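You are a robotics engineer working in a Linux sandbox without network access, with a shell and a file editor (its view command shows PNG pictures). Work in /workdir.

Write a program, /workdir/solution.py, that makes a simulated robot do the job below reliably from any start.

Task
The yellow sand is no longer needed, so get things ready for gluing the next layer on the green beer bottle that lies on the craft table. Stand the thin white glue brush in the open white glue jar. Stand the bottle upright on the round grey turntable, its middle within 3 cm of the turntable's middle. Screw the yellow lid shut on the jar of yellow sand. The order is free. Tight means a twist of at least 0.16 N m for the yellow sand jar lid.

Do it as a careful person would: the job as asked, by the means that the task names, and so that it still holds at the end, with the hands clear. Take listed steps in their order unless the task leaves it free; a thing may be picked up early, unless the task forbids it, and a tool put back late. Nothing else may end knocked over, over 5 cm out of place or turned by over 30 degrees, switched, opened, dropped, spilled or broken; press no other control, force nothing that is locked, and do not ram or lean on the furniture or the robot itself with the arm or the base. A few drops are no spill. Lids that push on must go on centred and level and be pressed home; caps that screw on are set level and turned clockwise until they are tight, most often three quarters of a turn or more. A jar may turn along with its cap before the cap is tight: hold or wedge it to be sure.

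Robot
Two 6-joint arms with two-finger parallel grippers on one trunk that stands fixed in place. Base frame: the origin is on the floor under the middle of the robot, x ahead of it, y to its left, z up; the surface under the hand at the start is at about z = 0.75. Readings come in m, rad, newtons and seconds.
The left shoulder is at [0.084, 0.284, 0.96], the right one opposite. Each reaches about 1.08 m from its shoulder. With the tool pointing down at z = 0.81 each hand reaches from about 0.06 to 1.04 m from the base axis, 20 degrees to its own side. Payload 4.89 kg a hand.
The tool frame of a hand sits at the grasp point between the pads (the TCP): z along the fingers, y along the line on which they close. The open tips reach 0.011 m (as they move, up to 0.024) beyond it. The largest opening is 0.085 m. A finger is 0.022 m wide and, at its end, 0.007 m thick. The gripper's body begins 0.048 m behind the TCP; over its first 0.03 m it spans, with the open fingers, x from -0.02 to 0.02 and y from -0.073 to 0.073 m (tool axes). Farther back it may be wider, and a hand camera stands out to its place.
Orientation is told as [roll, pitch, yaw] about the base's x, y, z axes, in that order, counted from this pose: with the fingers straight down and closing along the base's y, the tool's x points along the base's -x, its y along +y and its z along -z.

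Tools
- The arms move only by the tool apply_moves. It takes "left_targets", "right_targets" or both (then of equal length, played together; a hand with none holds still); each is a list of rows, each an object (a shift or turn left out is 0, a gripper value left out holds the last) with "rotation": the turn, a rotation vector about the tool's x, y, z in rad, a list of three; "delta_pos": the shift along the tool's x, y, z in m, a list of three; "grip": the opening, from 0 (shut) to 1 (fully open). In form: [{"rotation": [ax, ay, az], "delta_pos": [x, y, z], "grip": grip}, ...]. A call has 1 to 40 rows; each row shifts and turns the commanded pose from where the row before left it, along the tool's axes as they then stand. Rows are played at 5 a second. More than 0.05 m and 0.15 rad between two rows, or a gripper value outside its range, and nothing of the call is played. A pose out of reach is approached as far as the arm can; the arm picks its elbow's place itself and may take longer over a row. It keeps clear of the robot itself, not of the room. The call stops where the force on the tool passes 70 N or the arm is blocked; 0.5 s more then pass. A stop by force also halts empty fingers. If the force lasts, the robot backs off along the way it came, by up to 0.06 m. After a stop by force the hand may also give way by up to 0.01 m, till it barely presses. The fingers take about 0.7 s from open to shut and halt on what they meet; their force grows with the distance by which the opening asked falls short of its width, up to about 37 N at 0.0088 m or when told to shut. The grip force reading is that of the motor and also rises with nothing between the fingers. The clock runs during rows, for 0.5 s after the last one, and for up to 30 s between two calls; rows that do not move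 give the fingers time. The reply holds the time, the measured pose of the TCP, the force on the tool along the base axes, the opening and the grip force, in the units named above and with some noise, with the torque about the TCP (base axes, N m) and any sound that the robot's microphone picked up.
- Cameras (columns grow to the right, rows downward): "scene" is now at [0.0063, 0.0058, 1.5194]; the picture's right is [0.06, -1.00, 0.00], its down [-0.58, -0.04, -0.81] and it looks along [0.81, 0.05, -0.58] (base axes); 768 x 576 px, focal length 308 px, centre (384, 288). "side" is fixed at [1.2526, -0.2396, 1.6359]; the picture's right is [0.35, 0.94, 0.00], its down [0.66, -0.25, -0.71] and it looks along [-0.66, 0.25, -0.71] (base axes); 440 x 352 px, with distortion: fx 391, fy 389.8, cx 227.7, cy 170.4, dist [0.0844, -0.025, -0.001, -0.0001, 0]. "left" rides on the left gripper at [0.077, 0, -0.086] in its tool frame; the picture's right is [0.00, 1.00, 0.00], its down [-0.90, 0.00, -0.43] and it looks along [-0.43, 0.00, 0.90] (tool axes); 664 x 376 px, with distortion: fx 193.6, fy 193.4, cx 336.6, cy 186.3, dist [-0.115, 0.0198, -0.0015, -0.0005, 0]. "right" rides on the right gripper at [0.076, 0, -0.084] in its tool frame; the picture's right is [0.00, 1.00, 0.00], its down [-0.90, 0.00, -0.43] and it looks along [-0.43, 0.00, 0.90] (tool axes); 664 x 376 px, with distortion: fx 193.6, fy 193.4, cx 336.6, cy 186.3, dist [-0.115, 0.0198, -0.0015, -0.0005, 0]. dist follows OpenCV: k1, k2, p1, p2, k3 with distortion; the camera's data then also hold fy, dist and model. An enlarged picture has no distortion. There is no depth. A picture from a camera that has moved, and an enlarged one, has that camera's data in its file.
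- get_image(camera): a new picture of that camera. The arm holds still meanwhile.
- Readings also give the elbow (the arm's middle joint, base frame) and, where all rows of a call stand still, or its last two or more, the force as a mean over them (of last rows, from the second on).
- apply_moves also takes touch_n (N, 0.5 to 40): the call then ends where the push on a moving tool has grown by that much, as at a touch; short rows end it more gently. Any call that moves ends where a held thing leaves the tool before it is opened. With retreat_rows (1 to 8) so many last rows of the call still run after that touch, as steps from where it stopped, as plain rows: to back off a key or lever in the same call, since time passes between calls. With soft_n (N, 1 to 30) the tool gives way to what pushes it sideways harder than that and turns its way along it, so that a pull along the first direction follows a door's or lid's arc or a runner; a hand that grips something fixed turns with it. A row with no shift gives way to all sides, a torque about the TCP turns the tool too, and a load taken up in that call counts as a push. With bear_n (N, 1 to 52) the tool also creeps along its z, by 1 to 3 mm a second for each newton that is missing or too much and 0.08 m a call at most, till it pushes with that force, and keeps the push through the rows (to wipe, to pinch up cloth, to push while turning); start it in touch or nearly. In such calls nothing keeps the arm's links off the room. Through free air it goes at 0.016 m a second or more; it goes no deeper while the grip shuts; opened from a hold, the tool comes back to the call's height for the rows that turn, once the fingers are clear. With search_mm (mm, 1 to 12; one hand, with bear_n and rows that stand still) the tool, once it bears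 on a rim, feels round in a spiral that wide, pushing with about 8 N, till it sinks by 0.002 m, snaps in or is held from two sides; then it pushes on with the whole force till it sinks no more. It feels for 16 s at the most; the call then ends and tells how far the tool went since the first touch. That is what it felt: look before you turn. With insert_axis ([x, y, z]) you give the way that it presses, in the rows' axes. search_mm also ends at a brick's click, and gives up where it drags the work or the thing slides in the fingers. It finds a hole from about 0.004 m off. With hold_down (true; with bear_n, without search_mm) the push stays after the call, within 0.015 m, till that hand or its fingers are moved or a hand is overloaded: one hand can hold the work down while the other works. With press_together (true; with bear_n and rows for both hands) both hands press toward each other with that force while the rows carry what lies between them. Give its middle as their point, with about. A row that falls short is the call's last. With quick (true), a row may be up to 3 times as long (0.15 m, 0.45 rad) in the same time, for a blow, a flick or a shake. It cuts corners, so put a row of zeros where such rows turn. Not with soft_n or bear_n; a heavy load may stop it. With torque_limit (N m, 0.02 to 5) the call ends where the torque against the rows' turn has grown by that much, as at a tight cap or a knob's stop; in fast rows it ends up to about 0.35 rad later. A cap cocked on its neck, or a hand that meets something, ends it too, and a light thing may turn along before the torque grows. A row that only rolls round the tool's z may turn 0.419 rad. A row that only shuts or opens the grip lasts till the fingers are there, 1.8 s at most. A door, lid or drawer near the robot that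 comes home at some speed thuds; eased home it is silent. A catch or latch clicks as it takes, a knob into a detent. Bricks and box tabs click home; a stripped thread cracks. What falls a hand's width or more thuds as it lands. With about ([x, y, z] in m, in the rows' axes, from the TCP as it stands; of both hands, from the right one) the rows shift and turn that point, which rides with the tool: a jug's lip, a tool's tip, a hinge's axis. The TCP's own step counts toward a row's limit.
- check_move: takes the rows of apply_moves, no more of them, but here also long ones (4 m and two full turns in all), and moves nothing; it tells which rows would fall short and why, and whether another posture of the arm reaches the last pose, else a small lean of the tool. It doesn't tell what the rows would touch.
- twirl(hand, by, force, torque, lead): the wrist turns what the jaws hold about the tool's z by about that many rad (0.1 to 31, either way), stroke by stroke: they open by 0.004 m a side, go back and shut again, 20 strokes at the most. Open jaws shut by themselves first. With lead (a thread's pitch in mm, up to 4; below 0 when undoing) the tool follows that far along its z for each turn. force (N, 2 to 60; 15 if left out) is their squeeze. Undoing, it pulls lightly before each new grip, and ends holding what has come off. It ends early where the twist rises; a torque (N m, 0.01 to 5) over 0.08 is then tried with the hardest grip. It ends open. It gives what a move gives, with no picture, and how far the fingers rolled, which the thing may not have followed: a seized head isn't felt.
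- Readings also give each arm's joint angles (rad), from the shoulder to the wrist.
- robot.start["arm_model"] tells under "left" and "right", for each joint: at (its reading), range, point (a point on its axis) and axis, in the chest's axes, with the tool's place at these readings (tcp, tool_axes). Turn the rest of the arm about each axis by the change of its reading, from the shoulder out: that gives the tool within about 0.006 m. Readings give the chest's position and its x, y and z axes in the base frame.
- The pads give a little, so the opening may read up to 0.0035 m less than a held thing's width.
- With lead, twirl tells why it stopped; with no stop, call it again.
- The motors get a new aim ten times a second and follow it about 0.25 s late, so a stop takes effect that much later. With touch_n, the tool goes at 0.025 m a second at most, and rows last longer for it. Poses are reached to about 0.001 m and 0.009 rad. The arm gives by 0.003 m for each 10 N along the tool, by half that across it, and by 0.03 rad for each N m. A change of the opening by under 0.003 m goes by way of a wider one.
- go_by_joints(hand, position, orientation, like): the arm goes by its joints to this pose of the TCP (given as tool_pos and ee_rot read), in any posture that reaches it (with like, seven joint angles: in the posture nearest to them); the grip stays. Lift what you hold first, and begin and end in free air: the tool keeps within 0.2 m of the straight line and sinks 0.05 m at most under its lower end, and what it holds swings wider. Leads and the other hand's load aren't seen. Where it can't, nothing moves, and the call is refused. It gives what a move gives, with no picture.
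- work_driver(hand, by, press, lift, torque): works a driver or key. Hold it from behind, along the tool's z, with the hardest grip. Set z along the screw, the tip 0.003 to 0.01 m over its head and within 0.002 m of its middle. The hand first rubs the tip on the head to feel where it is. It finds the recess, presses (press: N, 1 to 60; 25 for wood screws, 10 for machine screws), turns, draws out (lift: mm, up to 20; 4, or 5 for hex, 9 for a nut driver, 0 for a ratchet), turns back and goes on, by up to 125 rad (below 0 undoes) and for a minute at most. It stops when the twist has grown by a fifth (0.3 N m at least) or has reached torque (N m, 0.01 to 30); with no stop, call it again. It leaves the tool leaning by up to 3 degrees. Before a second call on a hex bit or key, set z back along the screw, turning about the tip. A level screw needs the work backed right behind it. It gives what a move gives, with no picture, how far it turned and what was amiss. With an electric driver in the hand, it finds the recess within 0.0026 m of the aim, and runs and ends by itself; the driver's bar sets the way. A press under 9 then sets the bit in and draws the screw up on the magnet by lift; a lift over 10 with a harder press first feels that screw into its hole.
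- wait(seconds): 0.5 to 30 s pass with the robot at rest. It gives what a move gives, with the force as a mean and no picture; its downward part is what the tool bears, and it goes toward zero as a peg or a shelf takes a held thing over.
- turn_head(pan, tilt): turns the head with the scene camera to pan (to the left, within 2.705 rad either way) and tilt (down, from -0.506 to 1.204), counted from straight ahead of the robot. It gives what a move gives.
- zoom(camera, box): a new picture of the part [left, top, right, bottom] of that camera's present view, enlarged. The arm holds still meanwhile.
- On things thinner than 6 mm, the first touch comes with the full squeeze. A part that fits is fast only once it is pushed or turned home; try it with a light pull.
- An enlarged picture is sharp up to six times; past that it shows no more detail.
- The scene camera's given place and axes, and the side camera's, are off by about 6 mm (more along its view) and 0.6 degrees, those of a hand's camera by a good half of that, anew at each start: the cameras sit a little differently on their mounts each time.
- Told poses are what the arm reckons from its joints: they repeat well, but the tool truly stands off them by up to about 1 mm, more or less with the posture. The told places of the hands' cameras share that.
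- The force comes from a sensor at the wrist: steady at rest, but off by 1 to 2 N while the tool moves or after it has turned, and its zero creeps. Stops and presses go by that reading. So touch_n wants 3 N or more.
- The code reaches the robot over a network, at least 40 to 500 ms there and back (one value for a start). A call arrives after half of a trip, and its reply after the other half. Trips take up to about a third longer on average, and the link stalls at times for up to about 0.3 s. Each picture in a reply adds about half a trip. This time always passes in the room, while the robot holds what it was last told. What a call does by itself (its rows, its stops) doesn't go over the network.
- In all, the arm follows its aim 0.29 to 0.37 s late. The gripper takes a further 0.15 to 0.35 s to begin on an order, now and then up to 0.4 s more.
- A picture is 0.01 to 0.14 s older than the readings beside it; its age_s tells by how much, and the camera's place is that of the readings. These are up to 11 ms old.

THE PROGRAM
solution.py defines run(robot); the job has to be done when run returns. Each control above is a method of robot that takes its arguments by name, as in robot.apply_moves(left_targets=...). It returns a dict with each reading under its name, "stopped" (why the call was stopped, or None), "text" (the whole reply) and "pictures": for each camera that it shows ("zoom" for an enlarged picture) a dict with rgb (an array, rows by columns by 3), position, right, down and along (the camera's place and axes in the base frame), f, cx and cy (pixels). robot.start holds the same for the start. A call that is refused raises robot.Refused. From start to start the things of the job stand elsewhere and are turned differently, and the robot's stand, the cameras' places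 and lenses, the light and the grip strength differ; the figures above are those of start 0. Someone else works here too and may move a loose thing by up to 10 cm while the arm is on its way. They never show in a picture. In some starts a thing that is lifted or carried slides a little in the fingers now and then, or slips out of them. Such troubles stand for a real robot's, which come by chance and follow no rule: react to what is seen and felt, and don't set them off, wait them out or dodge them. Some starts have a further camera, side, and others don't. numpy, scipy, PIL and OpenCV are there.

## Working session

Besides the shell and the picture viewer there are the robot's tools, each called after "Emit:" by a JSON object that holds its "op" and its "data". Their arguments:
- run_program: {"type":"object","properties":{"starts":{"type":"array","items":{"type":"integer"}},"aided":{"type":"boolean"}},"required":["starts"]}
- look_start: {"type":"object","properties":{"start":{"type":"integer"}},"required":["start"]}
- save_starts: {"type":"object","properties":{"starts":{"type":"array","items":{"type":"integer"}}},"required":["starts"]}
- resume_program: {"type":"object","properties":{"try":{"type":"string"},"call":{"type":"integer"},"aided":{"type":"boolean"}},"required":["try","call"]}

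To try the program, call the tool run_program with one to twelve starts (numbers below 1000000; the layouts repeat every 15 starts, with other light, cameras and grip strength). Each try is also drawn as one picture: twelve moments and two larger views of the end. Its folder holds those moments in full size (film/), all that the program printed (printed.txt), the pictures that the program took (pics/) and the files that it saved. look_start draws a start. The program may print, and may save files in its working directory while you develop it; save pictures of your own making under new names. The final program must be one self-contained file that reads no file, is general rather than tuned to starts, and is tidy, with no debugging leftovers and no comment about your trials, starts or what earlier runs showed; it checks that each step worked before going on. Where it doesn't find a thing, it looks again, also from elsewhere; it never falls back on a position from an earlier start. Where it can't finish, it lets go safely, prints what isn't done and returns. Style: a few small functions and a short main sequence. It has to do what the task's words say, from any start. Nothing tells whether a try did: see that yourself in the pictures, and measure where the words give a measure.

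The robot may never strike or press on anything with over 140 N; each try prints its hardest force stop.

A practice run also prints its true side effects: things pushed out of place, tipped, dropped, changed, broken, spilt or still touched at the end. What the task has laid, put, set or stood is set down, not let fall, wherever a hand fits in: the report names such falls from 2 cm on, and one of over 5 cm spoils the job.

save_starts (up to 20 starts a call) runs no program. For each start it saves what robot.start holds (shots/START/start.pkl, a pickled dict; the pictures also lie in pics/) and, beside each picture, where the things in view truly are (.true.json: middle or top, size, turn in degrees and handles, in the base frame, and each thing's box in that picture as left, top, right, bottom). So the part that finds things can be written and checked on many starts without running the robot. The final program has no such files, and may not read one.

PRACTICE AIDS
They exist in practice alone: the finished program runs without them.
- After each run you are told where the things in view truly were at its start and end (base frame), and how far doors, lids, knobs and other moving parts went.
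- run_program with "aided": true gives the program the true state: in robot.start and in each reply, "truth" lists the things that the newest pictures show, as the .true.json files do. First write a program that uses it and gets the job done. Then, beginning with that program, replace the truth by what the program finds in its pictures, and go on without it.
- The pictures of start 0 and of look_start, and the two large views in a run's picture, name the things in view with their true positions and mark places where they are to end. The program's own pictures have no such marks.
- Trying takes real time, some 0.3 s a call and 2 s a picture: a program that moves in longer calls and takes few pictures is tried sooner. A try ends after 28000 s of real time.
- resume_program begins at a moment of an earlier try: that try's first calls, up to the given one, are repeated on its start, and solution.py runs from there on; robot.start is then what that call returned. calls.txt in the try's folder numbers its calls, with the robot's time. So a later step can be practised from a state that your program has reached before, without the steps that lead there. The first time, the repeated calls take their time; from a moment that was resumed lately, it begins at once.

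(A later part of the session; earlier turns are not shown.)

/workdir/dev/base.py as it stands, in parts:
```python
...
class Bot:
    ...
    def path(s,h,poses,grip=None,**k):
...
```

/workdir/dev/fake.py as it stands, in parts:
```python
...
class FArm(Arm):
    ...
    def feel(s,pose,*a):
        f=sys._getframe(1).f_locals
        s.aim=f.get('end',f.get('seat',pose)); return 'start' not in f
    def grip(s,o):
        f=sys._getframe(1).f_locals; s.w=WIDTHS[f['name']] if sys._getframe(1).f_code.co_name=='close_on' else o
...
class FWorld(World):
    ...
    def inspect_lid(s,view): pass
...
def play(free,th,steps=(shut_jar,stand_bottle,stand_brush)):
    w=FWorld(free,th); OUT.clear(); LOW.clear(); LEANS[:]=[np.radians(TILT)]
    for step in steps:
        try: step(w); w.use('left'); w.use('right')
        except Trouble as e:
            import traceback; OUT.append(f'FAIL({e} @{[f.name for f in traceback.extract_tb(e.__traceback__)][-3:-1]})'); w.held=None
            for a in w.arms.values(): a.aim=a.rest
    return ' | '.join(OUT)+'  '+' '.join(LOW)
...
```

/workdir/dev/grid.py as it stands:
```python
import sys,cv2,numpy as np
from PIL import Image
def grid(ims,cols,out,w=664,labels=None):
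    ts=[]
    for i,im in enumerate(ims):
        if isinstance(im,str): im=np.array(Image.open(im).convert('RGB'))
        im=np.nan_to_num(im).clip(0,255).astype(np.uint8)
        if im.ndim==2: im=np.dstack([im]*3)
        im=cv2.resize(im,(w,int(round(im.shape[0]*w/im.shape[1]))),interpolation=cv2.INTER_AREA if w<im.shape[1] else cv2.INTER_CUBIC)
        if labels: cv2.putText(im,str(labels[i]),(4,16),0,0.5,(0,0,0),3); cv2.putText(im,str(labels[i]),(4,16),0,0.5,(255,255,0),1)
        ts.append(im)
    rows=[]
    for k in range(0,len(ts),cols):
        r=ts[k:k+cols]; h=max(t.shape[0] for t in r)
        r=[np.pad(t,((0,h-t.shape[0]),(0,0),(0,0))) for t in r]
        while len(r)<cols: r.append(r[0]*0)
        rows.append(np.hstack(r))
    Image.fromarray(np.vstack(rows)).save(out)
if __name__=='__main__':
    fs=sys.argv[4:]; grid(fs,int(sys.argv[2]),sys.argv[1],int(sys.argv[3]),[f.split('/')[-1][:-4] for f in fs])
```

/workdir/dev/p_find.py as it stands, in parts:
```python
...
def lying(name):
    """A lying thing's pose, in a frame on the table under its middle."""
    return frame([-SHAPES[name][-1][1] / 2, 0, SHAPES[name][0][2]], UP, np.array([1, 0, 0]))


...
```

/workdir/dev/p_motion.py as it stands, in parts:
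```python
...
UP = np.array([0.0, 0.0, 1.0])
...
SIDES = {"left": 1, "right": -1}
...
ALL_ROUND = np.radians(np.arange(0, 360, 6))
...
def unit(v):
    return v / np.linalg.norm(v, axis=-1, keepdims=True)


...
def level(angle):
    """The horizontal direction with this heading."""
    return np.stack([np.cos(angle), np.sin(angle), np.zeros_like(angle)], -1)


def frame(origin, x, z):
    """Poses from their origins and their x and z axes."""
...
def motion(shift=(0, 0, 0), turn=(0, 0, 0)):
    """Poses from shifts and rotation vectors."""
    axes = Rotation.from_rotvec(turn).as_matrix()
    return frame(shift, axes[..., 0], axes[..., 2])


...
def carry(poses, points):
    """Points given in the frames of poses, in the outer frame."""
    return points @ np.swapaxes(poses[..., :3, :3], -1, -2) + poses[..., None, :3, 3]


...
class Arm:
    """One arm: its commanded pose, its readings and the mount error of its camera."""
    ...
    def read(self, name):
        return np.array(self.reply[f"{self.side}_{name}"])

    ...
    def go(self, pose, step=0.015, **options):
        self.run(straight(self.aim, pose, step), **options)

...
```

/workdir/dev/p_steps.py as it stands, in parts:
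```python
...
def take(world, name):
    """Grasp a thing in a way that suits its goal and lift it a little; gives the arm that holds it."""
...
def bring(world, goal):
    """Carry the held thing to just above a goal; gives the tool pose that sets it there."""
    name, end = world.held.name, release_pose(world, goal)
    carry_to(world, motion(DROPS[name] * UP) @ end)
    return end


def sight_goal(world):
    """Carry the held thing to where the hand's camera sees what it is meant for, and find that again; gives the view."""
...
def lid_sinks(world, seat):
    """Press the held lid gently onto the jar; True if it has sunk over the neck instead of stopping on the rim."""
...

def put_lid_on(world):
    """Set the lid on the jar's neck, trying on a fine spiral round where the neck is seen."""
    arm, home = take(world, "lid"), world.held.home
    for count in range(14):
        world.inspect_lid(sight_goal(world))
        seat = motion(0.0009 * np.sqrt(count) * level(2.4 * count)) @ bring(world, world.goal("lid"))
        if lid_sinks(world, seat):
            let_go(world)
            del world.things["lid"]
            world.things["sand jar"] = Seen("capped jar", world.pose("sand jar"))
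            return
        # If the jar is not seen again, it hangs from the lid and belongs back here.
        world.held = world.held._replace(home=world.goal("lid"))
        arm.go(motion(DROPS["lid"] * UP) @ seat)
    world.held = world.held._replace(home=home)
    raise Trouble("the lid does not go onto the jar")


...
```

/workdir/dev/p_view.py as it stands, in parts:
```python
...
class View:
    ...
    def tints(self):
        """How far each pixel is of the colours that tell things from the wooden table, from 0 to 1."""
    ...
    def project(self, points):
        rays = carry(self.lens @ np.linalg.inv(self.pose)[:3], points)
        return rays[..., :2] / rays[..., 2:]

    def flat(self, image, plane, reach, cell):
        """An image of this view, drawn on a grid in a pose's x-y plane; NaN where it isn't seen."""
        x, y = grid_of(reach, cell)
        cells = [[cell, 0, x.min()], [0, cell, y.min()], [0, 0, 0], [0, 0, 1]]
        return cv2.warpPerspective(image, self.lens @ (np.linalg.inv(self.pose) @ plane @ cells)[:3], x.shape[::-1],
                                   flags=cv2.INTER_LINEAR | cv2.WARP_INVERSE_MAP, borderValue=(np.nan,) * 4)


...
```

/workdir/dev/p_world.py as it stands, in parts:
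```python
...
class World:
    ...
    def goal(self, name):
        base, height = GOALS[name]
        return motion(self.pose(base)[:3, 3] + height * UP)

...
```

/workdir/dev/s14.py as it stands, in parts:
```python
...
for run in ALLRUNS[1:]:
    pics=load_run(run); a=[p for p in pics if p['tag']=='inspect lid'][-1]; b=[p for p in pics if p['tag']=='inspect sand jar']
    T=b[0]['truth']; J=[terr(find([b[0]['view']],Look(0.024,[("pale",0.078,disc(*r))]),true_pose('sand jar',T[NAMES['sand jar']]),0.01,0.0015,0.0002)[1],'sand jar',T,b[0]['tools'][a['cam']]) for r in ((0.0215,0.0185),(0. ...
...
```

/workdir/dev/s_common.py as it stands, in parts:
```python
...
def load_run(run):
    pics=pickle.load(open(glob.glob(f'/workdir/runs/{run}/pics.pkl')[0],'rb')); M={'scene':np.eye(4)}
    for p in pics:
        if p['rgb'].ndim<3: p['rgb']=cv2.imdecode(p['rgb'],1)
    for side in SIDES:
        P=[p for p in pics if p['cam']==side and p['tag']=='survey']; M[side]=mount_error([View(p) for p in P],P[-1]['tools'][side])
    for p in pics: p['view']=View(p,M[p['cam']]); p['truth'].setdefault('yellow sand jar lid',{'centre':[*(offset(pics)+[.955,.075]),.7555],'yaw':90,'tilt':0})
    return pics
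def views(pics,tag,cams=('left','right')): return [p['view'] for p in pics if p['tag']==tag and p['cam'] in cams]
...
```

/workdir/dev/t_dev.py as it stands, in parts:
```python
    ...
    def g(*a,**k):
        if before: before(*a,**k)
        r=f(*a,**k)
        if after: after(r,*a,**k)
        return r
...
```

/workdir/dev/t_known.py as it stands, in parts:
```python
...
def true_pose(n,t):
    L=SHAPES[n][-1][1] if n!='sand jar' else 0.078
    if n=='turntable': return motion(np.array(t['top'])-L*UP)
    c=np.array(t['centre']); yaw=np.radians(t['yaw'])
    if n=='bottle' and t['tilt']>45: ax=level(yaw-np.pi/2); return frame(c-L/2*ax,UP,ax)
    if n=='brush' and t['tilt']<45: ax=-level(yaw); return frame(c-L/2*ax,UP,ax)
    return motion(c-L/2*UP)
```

```bash
cd /workdir && cat dev/bx.sh dev/t_x1.py; echo ------; cat dev/t_x2.py; echo -----; cat dev/t_known.py | head -30; sed -n 60,100p runs/027_start71/calls.txt | cut -c1-220
```

```text
#!/bin/bash
cd /workdir/dev; (cat p_motion.py p_view.py p_find.py p_plan.py p_world.py p_steps.py t_known.py; echo "$2"; cat $1) > ../solution.py
def run(robot):
    a=Arm(robot,'left'); np.set_printoptions(precision=1,suppress=True)
    def T():
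        robot_t={t['name']:t for t in a.reply['truth']}; L,J=robot_t['yellow sand jar lid'],robot_t['yellow sand jar']
        return np.array(L['centre']),np.array(J['centre'])+0.04*UP,L['tilt'],J['tilt']
    def S(): L,J,t,j=T(); return f'{(L-J)*1000} t{t} j{j}'
    ang=ANG
    for d in DS:
        L,J,t,_=T(); seat=motion(J-L+d*1e-3*level(ang))@a.aim
        a.go(motion(0.008*UP)@seat); s0=S()
        hit=a.feel(motion(-0.004*UP)@seat,3.5,0.0005); h=(a.aim-seat)[2,3]*1000; s1=S(); F=a.read('force')
        a.grip(0.056); a.play([{}]*4); s2=S()
        L,J,t,_=T()
        print(d,'above',s0,'| touch',hit,round(h,1),s1,F,'| open',s2)
        if L[2]-J[2]<0.0005 and t<2: break
        a.grip(0); s3=S(); a.go(motion(0.015*UP)@a.aim); print('    regrip',s3,'lifted',S())
------
def run(robot):
    a=Arm(robot,'right'); np.set_printoptions(precision=3,suppress=True)
    def S(tag):
        T={t['name']:t for t in a.reply['truth']}; B=T.get('beer bottle',{}); C=T.get('glue jar lid',{})
        print(tag,a.reply['t'],a.read('tool_pos'),a.opening,a.read('grasp_force'),a.read('force'),B.get('centre'),B.get('yaw'),B.get('tilt'),C.get('centre'),C.get('yaw'),a.reply['stopped'])
    S('before'); print(a.aim[:3,2],a.aim[:3,1]); a.grip(0.066); S('grip')
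    a.go(motion(0.04*UP)@a.aim,0.01) if 0 else 0
    for k in range(1):
        stop=a.follow(straight(a.aim,motion(0.04*UP)@a.aim,0.01)); S(k)
        if stop or a.opening<0.072: break
    a.play([{}]*3); S('end')
-----

import pickle, time
np.set_printoptions(precision=3,suppress=True,linewidth=200)
NAMES={'bottle':'beer bottle','turntable':'banding wheel','sand jar':'yellow sand jar','lid':'yellow sand jar lid','glue jar':'glue jar','brush':'glue brush'}
def known_heights(d):
    X,Y=np.meshgrid(np.arange(*AREA[:,0],CELL)-d[0],np.arange(*AREA[:,1],CELL)-d[1],indexing='ij'); H=np.zeros_like(X)
    for x,y,top,r in [(.846,.343,.772,.117),(.9,-.29,.807,.082),(.945,-.125,.782,.05),(.77,-.435,.80,.031),(.545,.495,.875,.048),(.8,-.005,.85,.036),(.815,-.095,.81,.03),(.55,.005,.831,.025),(.558,-.09,.831,.025),(.677,-.076,.79,.042),(.677,-.076,.832,.012),(.545,-.435,.85,.015),(.54,-.188,.975,.02),(.56,-.185,.975,.02),(.59,-.18,.975,.02),(.56,-.185,.88,.03)]:
        m=np.hypot(X-x,Y-y)<r+.003; H[m]=np.maximum(H[m],top)
    H[(abs(X-.585)<.075)&(abs(Y+.58)<.11)]=.925
    return H
free_of=free_space
def true_pose(n,t):
    L=SHAPES[n][-1][1] if n!='sand jar' else 0.078
    if n=='turntable': return motion(np.array(t['top'])-L*UP)
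    c=np.array(t['centre']); yaw=np.radians(t['yaw'])
    if n=='bottle' and t['tilt']>45: ax=level(yaw-np.pi/2); return frame(c-L/2*ax,UP,ax)
    if n=='brush' and t['tilt']<45: ax=-level(yaw); return frame(c-L/2*ax,UP,ax)
    return motion(c-L/2*UP)
60 78.7 s apply_moves
61 80.2 s apply_moves
62 81.9 s apply_moves
63 91.0 s apply_moves
64 99.7 s apply_moves
65 103.2 s apply_moves
66 103.2 s zoom
67 106.3 s apply_moves
68 107.6 s apply_moves
69 110.9 s apply_moves
70 111.0 s zoom
71 112.4 s apply_moves
72 115.6 s apply_moves
73 115.7 s zoom
74 118.5 s apply_moves
75 119.8 s apply_moves
76 123.2 s apply_moves
77 123.2 s zoom
78 124.9 s apply_moves
79 128.2 s apply_moves
80 128.3 s zoom
81 131.3 s apply_moves
82 132.6 s apply_moves
83 136.1 s apply_moves
84 136.1 s zoom
85 137.6 s apply_moves
86 141.1 s apply_moves
87 141.2 s zoom
88 144.0 s apply_moves
89 145.3 s apply_moves
90 148.6 s apply_moves
91 148.6 s zoom
92 150.3 s apply_moves
93 153.7 s apply_moves
94 153.8 s zoom
95 157.0 s apply_moves
96 158.3 s apply_moves
97 161.0 s apply_moves
98 161.1 s zoom
99 162.6 s apply_moves
100 166.0 s apply_moves
```

```bash
cd /workdir && head -30 dev/s20.py; ls runs/027_start71 runs/027_start71/film; ls runs/027_start71/pics | wc -l; cat dev/s_common.py
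```

```text
exec(open('/workdir/dev/s_common.py').read())
pics=pickle.load(open('/workdir/runs/020_start35/pics.pkl','rb'))
for p in pics: p['rgb']=cv2.imdecode(p['rgb'],1)
P=[p for p in pics if p['cam']=='right' and p['tag']=='survey']; M=mount_error([View(p) for p in P],P[-1]['tools']['right'])
p=[p for p in pics if p['cam']=='right' and p['tag']=='close'][-1]; v=View(p,M); T=p['truth']['beer bottle']
g=p['tools']['right']@np.linalg.inv(HOLDS['bottle'][0]); print('true centre in nominal frame',carry(np.linalg.inv(g),np.array(T['centre'])),'eye',carry(np.linalg.inv(g),v.pose[:3,3]))
pl=g@frame(0.12*UP,UP,np.array([1.,0,0])); ims=[]
for im in (v.rgb,v.tints['green']*255):
    F=np.nan_to_num(v.flat(im,pl,np.array([0.13,0.05]),0.0003)); ims.append(F)
for i in range(0,F.shape[1],33):
    c=F[:,i]>128; 
    if c.any(): w=np.nonzero(c)[0]; print(f'z={0.12+(i-F.shape[1]//2)*0.0003:.3f} {(w[0]-F.shape[0]//2)*0.3:.1f} {(w[-1]-F.shape[0]//2)*0.3:.1f} half {(w[-1]-w[0]+1)*0.15:.1f}',end=' | ')
grid(ims,2,'out/a.png',867)
runs/027_start71:
calls.txt
film
film.png
free1.npy
free2.npy
free3.npy
free4.npy
free5.npy
free6.npy
log.txt
pics
pics.pkl
printed.txt
solution.py

runs/027_start71/film:
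00_0s.png
01_33s.png
02_91s.png
03_133s.png
04_186s.png
05_262s.png
06_400s.png
07_558s.png
08_689s.png
09_753s.png
10_882s.png
11_940s.png
406
import pickle,sys,json,glob,time,warnings
warnings.simplefilter('ignore')
sys.path.insert(0,'/workdir/dev')
from grid import grid
for f in ('p_motion','p_plan','p_view','p_find'): exec(open(f'/workdir/dev/{f}.py').read())
exec(open('/workdir/dev/t_known.py').read())
def load_run(run):
    pics=pickle.load(open(glob.glob(f'/workdir/runs/{run}/pics.pkl')[0],'rb')); M={'scene':np.eye(4)}
    for p in pics:
        if p['rgb'].ndim<3: p['rgb']=cv2.imdecode(p['rgb'],1)
    for side in SIDES:
        P=[p for p in pics if p['cam']==side and p['tag']=='survey']; M[side]=mount_error([View(p) for p in P],P[-1]['tools'][side])
    for p in pics: p['view']=View(p,M[p['cam']]); p['truth'].setdefault('yellow sand jar lid',{'centre':[*(offset(pics)+[.955,.075]),.7555],'yaw':90,'tilt':0})
    return pics
def views(pics,tag,cams=('left','right')): return [p['view'] for p in pics if p['tag']==tag and p['cam'] in cams]
def offset(pics):
    return np.round((np.array([p for p in pics if p['tag']=='survey'][-1]['truth']['banding wheel']['top'][:2])-[.635,-.305])/.05)*.05
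col=lambda H,k=4: cv2.applyColorMap((ramp(H,0.75,1.05)*255).astype(np.uint8),cv2.COLORMAP_TURBO)[::-1,::-1,::-1].repeat(k,0).repeat(k,1)

ALLRUNS=['017_start24']+[f'018_start{s}' for s in (30,31,33,34,35,36,40,42)]+['021_start1']+[f'022_start{s}' for s in (45,49,54,57)]
def err(name,P,truth):
    Q=true_pose(name,truth[NAMES[name]]); L=SHAPES[name][-1][1]
    d=(carry(P,np.array([L/2*UP]))-carry(Q,np.array([L/2*UP])))[0]
    if abs(Q[2,2])<0.5: return f"al{d@Q[:3,2]*1000:+.1f} lat{d@Q[:3,1]*1000:+.1f} h{np.degrees(np.arctan2(P[:3,2]@Q[:3,1],P[:3,2]@Q[:3,2])):+.1f}"
    return f"{d[0]*1000:+.1f},{d[1]*1000:+.1f}"
```

```bash
cd /workdir && cat > dev/t_x3.py <<'E'
def run(robot):
    a=Arm(robot,'left'); np.set_printoptions(precision=1,suppress=True)
    def T():
        robot_t={t['name']:t for t in a.reply['truth']}; L,J=robot_t['yellow sand jar lid'],robot_t['yellow sand jar']
        return np.array(L['centre']),np.array(J['centre'])+0.04*UP,L['tilt'],J['tilt']
    def S(): L,J,t,j=T(); return f'{(L-J)*1000} t{t} j{j}'
    def FT():
        a.reply=robot.wait(seconds=0.5); return a.read('force'),a.read('torque')
    L,J,t,_=T(); seat0=motion(J-L)@a.aim; rel=L-a.aim[:3,3]
    print('rel',rel*1000,'az',np.degrees(np.arctan2(a.aim[1,2],a.aim[0,2])))
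    for d,ang in DS:
        seat=motion(d*1e-3*level(np.radians(ang)))@seat0
        a.go(motion(0.009*UP)@seat); F0,M0=FT()
        hit=a.feel(motion(-0.004*UP)@seat,3.5,0.0005); h=(a.aim-seat)[2,3]*1000; F1,M1=FT(); s1=S()
        F,M=F1-F0,M1-M0; Mc=M-np.cross(rel,F); p=np.array([-Mc[1],Mc[0]])/F[2]
        print(f'd{d} a{ang}: h{h:.1f} {s1} F{F} M{M*1000} contact {p*1000} dir {np.degrees(np.arctan2(-p[1],-p[0]))%360:.0f}')
        a.go(motion(0.009*UP)@seat)
E
dev/bx.sh t_x3.py "DS=[(d,a) for d in (2.0,3.5,1.3) for a in range(0,360,60)]"
```

```text
(no output)
```

Emit:
{"op": "resume_program", "data": {"try": "027_start71", "call": 67, "aided": true}}

```text
start 71: the program ran to its end; ended at 245 s after 90 calls; force stops 0; side effects: sand yellow/cap is still touched; picture: runs/028_start71/film.png
truly, at the start (base frame, m): glue brush middle [0.743, 0.381, 0.754], turned -110.0 degrees; glue jar middle [0.628, 0.353, 0.797], turned 90.0 degrees; beer bottle middle [0.664, 0.19, 0.787], turned -148.0 degrees; banding wheel top [0.685, -0.355, 0.812], turned 90.0 degrees; yellow sand jar middle [0.878, 0.088, 0.789], turned 167.0 degrees; small spray bottle trigger middle [0.64, -0.23, 0.93], turned to -0.0 degrees (shut 0.0, open 20.0); red sand jar lid middle [0.608, -0.14, 0.826], turned 87.0 degrees; small spray bottle middle [0.61, -0.235, 0.862], turned -170.0 degrees; blue sand jar lid middle [0.6, -0.045, 0.826], turned 78.0 degrees; red sand jar middle [0.608, -0.14, 0.789], turned 87.0 degrees; blue sand jar middle [0.6, -0.045, 0.789], turned 78.0 degrees; funnel middle [0.727, -0.126, 0.791], turned -70.0 degrees; banding wheel plate middle [0.685, -0.355, 0.805], turned to -0.0 degrees (shut 0.0, open 360.0); purple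 paint tube cap middle [0.565, 0.436, 0.845], turned -67.0 degrees; paint bottle cap middle [0.589, 0.456, 0.862], turned 110.0 degrees; paint bottle cap middle [0.6, 0.437, 0.85], turned 60.0 degrees
truly, at the end (base frame, m): glue brush middle [0.743, 0.381, 0.754], turned -110.0 degrees; glue jar middle [0.628, 0.353, 0.797], turned 90.0 degrees; beer bottle middle [0.664, 0.19, 0.787], turned -148.0 degrees; banding wheel top [0.685, -0.355, 0.812], turned 90.0 degrees; yellow sand jar middle [0.878, 0.087, 0.798], turned 168.0 degrees; yellow sand jar lid middle [0.879, 0.087, 0.838], turned 151.0 degrees; rinsing glass middle [0.85, -0.055, 0.8], turned 90.0 degrees; plate middle [0.896, 0.293, 0.761], turned 90.0 degrees; mixing cup middle [0.865, -0.145, 0.78], turned 90.0 degrees; funnel middle [0.727, -0.126, 0.791], turned -70.0 degrees; sponge middle [0.995, -0.175, 0.766]; blue sand jar lid middle [0.6, -0.045, 0.826], turned 78.0 degrees; blue sand jar middle [0.6, -0.045, 0.789], turned 78.0 degrees; glue jar lid middle [0.628, 0.269, 0.757], turned 89.0 degrees; red sand jar lid middle [0.608, -0.14, 0.826], turned 87.0 degrees; tubes drawer middle [0.641, -0.681, 0.867], slid to 0.0 (shut 0.0, open 0.095)
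truly, parts that move: small spray bottle trigger turns from 0 (shut) to 20 (open) degrees: -0 at the start, -0 to -0 on the way, -0 at the end; banding wheel plate turns from 0 (shut) to 360 (open) degrees: -0 at the start, -0 to -0 on the way, -0 at the end; tubes drawer slides from 0 (shut) to 95 (open) mm: 0 at the start, 0 to 0 on the way, 0 at the end; spares drawer slides from 0 (shut) to 95 (open) mm: 0 at the start, 0 to 0 on the way, 0 at the end; dial turns from 0 (shut) to 355 (open) degrees: 0 at the start, 0 to 0 on the way, 0 at the end
rel [  5.8  -0.7 -20.6] az -0.17334998828842324
d2.0 a0: h4.2 [2. 0. 4.] t0 j0 F[-7.7 -6.1  3.1] M[ 820. -700.  870.] contact [271.2 305.8] dir 228
d2.0 a60: h4.2 [1. 2. 4.] t0 j0 F[0.4 0.7 1.3] M[-90. 130. -50.] contact [-112.1  -79.6] dir 35
d2.0 a120: h4.5 [-1.  2.  5.] t0 j0 F[-0.6 -0.1  0.6] M[  10. -100.   40.] contact [181.5  20.8] dir 187
d2.0 a180: h4.3 [-2.  0.  5.] t0 j0 F[ 0.4 -0.4  1.8] M[ 30. 160.  40.] contact [-99.3  21.9] dir 348
d2.0 a240: h4.5 [-2. -1.  5.] t0 j0 F[-0.2  0.8  1.1] M[-100.    0. -100.] contact [  -2.1 -105.2] dir 89
d2.0 a300: h4.5 [ 1. -1.  4.] t0 j0 F[ 0.3 -0.4  1.5] M[ 80. 100.  50.] contact [-76.6  59.5] dir 322
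d3.5 a0: h4.3 [3. 1. 4.] t0 j0 F[ 0.1  0.5 -0.2] M[-70. -10. -70.] contact [-45.5 402.2] dir 276
d3.5 a60: h4.3 [2. 4. 4.] t0 j0 F[-0.8  0.1  0.5] M[-50. -70.  20.] contact [ 167.2 -103.4] dir 148
d3.5 a120: h4.4 [-1.  3.  5.] t0 j0 F[-0.4 -0.6  0.7] M[100. -60.  80.] contact [ 91.7 161.2] dir 240
d3.5 a180: h4.5 [-4.  1.  5.] t1 j0 F[0.2 0.2 0.3] M[-30.  10. -10.] contact [ -52.9 -113. ] dir 65
d3.5 a240: h4.8 [-2. -3.  5.] t0 j0 F[0.7 0.3 0.2] M[-30.  60. -50.] contact [-377.9 -180.2] dir 25
d3.5 a300: h4.4 [ 2. -3.  5.] t0 j0 F[ 0.4 -0.1  0.6] M[10. 30. 20.] contact [-69.5  20.8] dir 343
d1.3 a0: h4.3 [1. 1. 4.] t0 j0 F[-0.3  0.4  0.2] M[-50. -80. -60.] contact [ 425.1 -290.5] dir 146
d1.3 a60: h4.3 [1. 1. 4.] t0 j0 F[-0.6 -0.4  1.6] M[40.  0. 80.] contact [ 1.9 30.8] dir 266
d1.3 a120: h4.5 [-1.  2.  5.] t0 j0 F[-0.1  0.5  2. ] M[-80. 130. -60.] contact [-69.8 -44.4] dir 33
d1.3 a180: h4.3 [-1.  1.  5.] t0 j0 F[-0.7  0.4  1. ] M[-50. -80. -10.] contact [ 88.6 -57.5] dir 147
d1.3 a240: h-0.3 [ 0.  0. -0.] t0 j0 F[ 1.  -1.1  0.7] M[110.  80.  80.] contact [-149.5  190.2] dir 308
d1.3 a300: h-0.3 [ 0.  0. -0.] t0 j0 F[-0.8  0.4  1.4] M[-10. -90.  10.] contact [ 70.3 -12.3] dir 170
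```

```bash
cd /workdir && cat > dev/t_x4.py <<'E'
def run(robot):
    a=Arm(robot,'left'); np.set_printoptions(precision=1,suppress=True)
    def T():
        robot_t={t['name']:t for t in a.reply['truth']}; L,J=robot_t['yellow sand jar lid'],robot_t['yellow sand jar']
        return np.array(L['centre']),np.array(J['centre'])+0.04*UP,L['tilt'],J['tilt']
    def S(): L,J,t,j=T(); return f'{(L-J)*1000} t{t} j{j} jar {(J-J0)*1000}'
    L,J0,t,_=T(); seat0=motion(J0-L)@a.aim
    for d,ang in DS:
        seat=motion(d*1e-3*level(np.radians(ang)))@seat0
        a.go(motion(0.009*UP)@seat)
        hit=a.feel(motion(-0.004*UP)@seat,3.5,0.0005); h=(a.aim-seat)[2,3]*1000; print(d,ang,'touch',round(h,1),S())
        t0=a.reply['t']; stop=a.play([{}]*2,bear_n=BEAR,search_mm=MM,insert_axis=(-UP@a.aim[:3,:3]).tolist()); a.aim=frame(a.read('tool_pos'),a.aim[:3,0],a.aim[:3,2])
        print('  search',round(a.reply['t']-t0,1),stop,{k:v for k,v in a.reply.items() if not k.startswith(('left','right','chest','head','truth','text','pictures','stopped','t'))},(a.aim-seat0)[:3,3]*1000,S(),a.read('force'))
        if (a.aim-seat0)[2,3]<0.002: break
    a.grip(0.062); a.play([{}]*3); print('open',S())
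E
dev/bx.sh t_x4.py "DS=[(2.5,180),(2.5,0),(2.5,90)]; BEAR=6; MM=4"
```

```text
(no output)
```

Emit:
{"op": "resume_program", "data": {"try": "027_start71", "call": 67, "aided": true}}

```text
start 71: the program ran to its end; ended at 154 s after 8 calls; force stops 0; side effects: none; picture: runs/029_start71/film.png
truly, at the start (base frame, m): glue brush middle [0.743, 0.381, 0.754], turned -110.0 degrees; glue jar middle [0.628, 0.353, 0.797], turned 90.0 degrees; beer bottle middle [0.664, 0.19, 0.787], turned -148.0 degrees; banding wheel top [0.685, -0.355, 0.812], turned 90.0 degrees; yellow sand jar middle [0.878, 0.088, 0.789], turned 167.0 degrees; small spray bottle trigger middle [0.64, -0.23, 0.93], turned to -0.0 degrees (shut 0.0, open 20.0); red sand jar lid middle [0.608, -0.14, 0.826], turned 87.0 degrees; small spray bottle middle [0.61, -0.235, 0.862], turned -170.0 degrees; blue sand jar lid middle [0.6, -0.045, 0.826], turned 78.0 degrees; red sand jar middle [0.608, -0.14, 0.789], turned 87.0 degrees; blue sand jar middle [0.6, -0.045, 0.789], turned 78.0 degrees; funnel middle [0.727, -0.126, 0.791], turned -70.0 degrees; banding wheel plate middle [0.685, -0.355, 0.805], turned to -0.0 degrees (shut 0.0, open 360.0); purple paint tube cap middle [0.565, 0.436, 0.845], turned -67.0 degrees; paint bottle cap middle [0.589, 0.456, 0.862], turned 110.0 degrees; paint bottle cap middle [0.6, 0.437, 0.85], turned 60.0 degrees
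truly, at the end (base frame, m): glue brush middle [0.743, 0.381, 0.754], turned -110.0 degrees; glue jar middle [0.628, 0.353, 0.797], turned 90.0 degrees; beer bottle middle [0.664, 0.19, 0.787], turned -148.0 degrees; banding wheel top [0.685, -0.355, 0.812], turned 90.0 degrees; yellow sand jar middle [0.88, 0.089, 0.789], turned 175.0 degrees; yellow sand jar lid middle [0.88, 0.089, 0.829], turned 151.0 degrees; rinsing glass middle [0.85, -0.055, 0.8], turned 90.0 degrees; plate middle [0.896, 0.293, 0.761], turned 90.0 degrees; mixing cup middle [0.865, -0.145, 0.78], turned 90.0 degrees; funnel middle [0.727, -0.126, 0.791], turned -70.0 degrees; sponge middle [0.995, -0.175, 0.766]; blue sand jar lid middle [0.6, -0.045, 0.826], turned 78.0 degrees; blue sand jar middle [0.6, -0.045, 0.789], turned 78.0 degrees; glue jar lid middle [0.628, 0.269, 0.757], turned 89.0 degrees; red sand jar lid middle [0.608, -0.14, 0.826], turned 87.0 degrees; tubes drawer middle [0.641, -0.681, 0.867], slid to 0.0 (shut 0.0, open 0.095)
truly, parts that move: small spray bottle trigger turns from 0 (shut) to 20 (open) degrees: -0 at the start, -0 to -0 on the way, -0 at the end; banding wheel plate turns from 0 (shut) to 360 (open) degrees: -0 at the start, -0 to -0 on the way, -0 at the end; tubes drawer slides from 0 (shut) to 95 (open) mm: 0 at the start, 0 to 0 on the way, 0 at the end
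2.5 180 touch 4.5 [-3.  0.  5.] t0 j0 jar [0. 0. 0.]
  search 17.3 None {} [-4.  -6.9  3.9] [-3. -1.  4.] t1 j0 jar [-1. -5.  0.] [-0.8  2.1  5.1]
2.5 0 touch -0.3 [ 0.  0. -0.] t1 j1 jar [3. 1. 0.]
  search 17.3 None {} [ 2.  -0.2 -0.6] [ 0.  0. -0.] t0 j0 jar [2. 1. 0.] [ 0.  -1.4  5.2]
open [ 0.  0. -0.] t0 j0 jar [2. 1. 0.]
```

```bash
cd /workdir && cat > dev/s21.py <<'E'
exec(open('/workdir/dev/s_common.py').read())
import re
for d in sorted(glob.glob('/workdir/runs/02[1-7]_start*/log.txt')):
    run=d.split('/')[-2]
    if not os.path.exists(d.replace('log.txt','pics.pkl')): continue
    L=open(d).read().splitlines()
    pics=pickle.load(open(d.replace('log.txt','pics.pkl'),'rb'))
    rows=[]
    for i,l in enumerate(L[:-1]):
        if 'inspect sand jar' in l and 'measure lid' in L[i+1] and l.split()[0]==L[i+1].split()[0]:
            t=int(l.split()[0][1:-1]); g=lambda s: np.array(re.findall(r'\[([^\[\]]*)\]a',s)[-1].split(),float)
            p=min((p for p in pics if p['tag']=='close' and p['cam'] in SIDES),key=lambda p:abs(p['t']-t)); z=p['tools'][p['cam']][:3,2]; f=unit(z*[1,1,0]); s=np.cross(UP,f)
            J,Ld=g(l),g(L[i+1]); rows.append([J@f,J@s,Ld@f,Ld@s,Ld[2],np.degrees(np.arcsin(-z[2]))])
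    if rows:
        m=np.mean(rows[:14],0); print(run,len(rows),'jar',m[:2].round(1),'lid',m[2:5].round(1),'rel',(m[2:4]-m[:2]).round(1),'slope',m[5].round(0))
E
sed -i '1a import os' dev/s21.py; python dev/s21.py
```

```text
021_start1 1 jar [-0.8 -0.8] lid [-0.6 -0.8 -0.9] rel [ 0.1 -0. ] slope 70.0
022_start45 1 jar [-2.4  1.9] lid [-1.6  1.8 -1. ] rel [ 0.8 -0.2] slope 70.0
022_start49 1 jar [0.  0.7] lid [ 0.2  0.2 -1.7] rel [ 0.1 -0.5] slope 78.0
022_start54 1 jar [-0.9 -1.7] lid [ 0.3 -2.  -0.6] rel [ 1.2 -0.3] slope 61.0
022_start57 1 jar [0.1 0.1] lid [0.5 0.4 0.6] rel [0.4 0.3] slope 78.0
023_start13 4 jar [-1.5  0.4] lid [1.1 0.2 2.1] rel [ 2.6 -0.3] slope 51.0
023_start62 2 jar [-1.3 -0.3] lid [-0.3 -0.4  0.4] rel [ 1. -0.] slope 70.0
023_start63 1 jar [-0.1  0.1] lid [ 0.7  0.1 -0.8] rel [ 0.8 -0.1] slope 70.0
023_start66 1 jar [-0.6 -1.2] lid [ 0.4 -1.3  0.4] rel [ 1.  -0.1] slope 70.0
023_start67 1 jar [-1.9 -0.8] lid [ 0.  -1.2 -2.2] rel [ 1.9 -0.5] slope 61.0
023_start68 4 jar [-0.6 -1. ] lid [ 0.9 -0.9 -0.7] rel [1.5 0.1] slope 61.0
027_start13 1 jar [ 1.8 -0.7] lid [ 2.1 -0.5  0.6] rel [0.3 0.2] slope 70.0
027_start69 3 jar [-0.2  0.2] lid [ 1.2 -0.4  0.9] rel [ 1.4 -0.6] slope 61.0
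027_start70 1 jar [-0.6 -1.1] lid [-1.1 -0.7 -1.7] rel [-0.5  0.3] slope 78.0
027_start71 20 jar [-0.  1.] lid [ 2.2  0.9 -0.1] rel [ 2.2 -0.1] slope 53.0
027_start72 1 jar [-0.5 -0.5] lid [ 0.1 -0.1  0.6] rel [0.5 0.4] slope 78.0
027_start74 1 jar [-0.4 -0.7] lid [-0.  -0.5  2.1] rel [0.4 0.2] slope 70.0
```

```bash
cd /workdir && cat > dev/s22.py <<'E'
exec(open('/workdir/dev/s_common.py').read())
ims=[]
for run,t in (('027_start71',103),('023_start13',None),('027_start70',None),('027_start69',None)):
    pics=load_run(run); P=[p for p in pics if p['tag']=='close' and p['cam'] in SIDES]; p=P[1]; v=p['view']
    im=v.rgb.clip(0,255).astype(np.uint8).copy()
    L=true_pose('lid',p['truth']['yellow sand jar lid']); J=true_pose('sand jar',p['truth']['yellow sand jar'])
    for pose,z,r,c in ((L,0.0,0.0237,(255,0,0)),(L,0.0085,0.0237,(0,0,255)),(J,0.078,0.0215,(255,0,255))):
        for q in v.project(carry(pose,r*level(ALL_ROUND)+z*UP)): cv2.circle(im,tuple(np.rint(q).astype(int)),1,c,-1)
    c=v.project(carry(L,np.array([[0,0,0.]])))[0].astype(int); print(im.shape,c)
    ims.append(im[:,max(c[0]-220,0):c[0]+220])
grid(ims,4,'out/a.png',440)
E
python dev/s22.py
```

```text
(377, 664, 3) [334 287]
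(377, 664, 3) [338 282]
(377, 664, 3) [326 274]
(377, 664, 3) [325 289]
```

View /workdir/out/a.png

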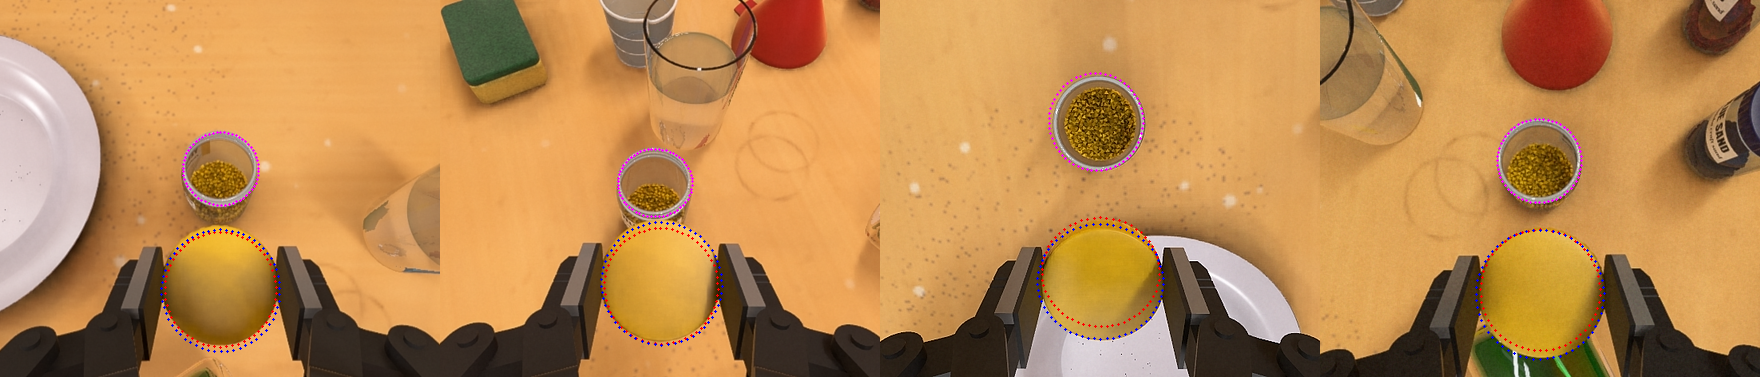

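```bash
cd /workdir && python - <<'E'
p='dev/p_steps.py'; s=open(p).read()
old=s[s.index('def put_lid_on'):s.index('        if lid_sinks(world, seat):')]
new='''def put_lid_on(world):
    """Set the lid on the jar's neck, trying a fine grid of spots; the camera judges least well along the fingers."""
    arm, home = take(world, "lid"), world.held.home
    for along, across in sorted(product(range(-2, 3), (-1, 0, 1)), key=lambda spot: np.hypot(spot[0] - 0.1, 2 * spot[1])):
        world.inspect_lid(sight_goal(world))
        end = bring(world, world.goal("lid"))
        ahead = end[:3, 2] * [1, 1, 0]
        seat = motion(0.0025 * ahead + 0.0012 * (along * unit(ahead) + across * end[:3, 1])) @ end
'''
s=s.replace(old,new); open(p,'w').write(s)
E
cat > dev/s23.py <<'E'
exec(open('/workdir/dev/s_common.py').read())
ims=[]
for run in ('027_start71','027_start69','027_start72'):
    pics=load_run(run); V=views(pics,'survey'); T=[p for p in pics if p['tag']=='survey'][-1]['truth']
    B=true_pose('brush',T['glue brush'])@np.linalg.inv(lying('brush')); R=np.array([0.12,0.04])
    for k in ('rgb','white','dark'):
        F=np.array([v.flat(v.rgb if k=='rgb' else v.tints[k]*255,B@motion(0.004*UP),R,0.0005) for v in V]); F=np.nan_to_num(np.nanmean(F,0)); ims.append(F if F.ndim==3 else np.dstack([F]*3))
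grid(ims,3,'out/a.png',481)
ims=[]
for run in ('027_start69','027_start72','027_start71'):
    pics=load_run(run)
    for p in pics:
        if p['tag']=='close' and p['cam'] in SIDES and 0.004<p['widths'][p['cam']]<0.009:
            v=p['view']; print(run,p['t']); ims+= [v.rgb,np.dstack([v.tints['pale']*255]*3)]
grid(ims,4,'out/b.png',500)
E
python dev/s23.py
```

```text
027_start69 490.2
027_start69 610.5
027_start72 481.4
027_start72 483.4
027_start71 877.7
```

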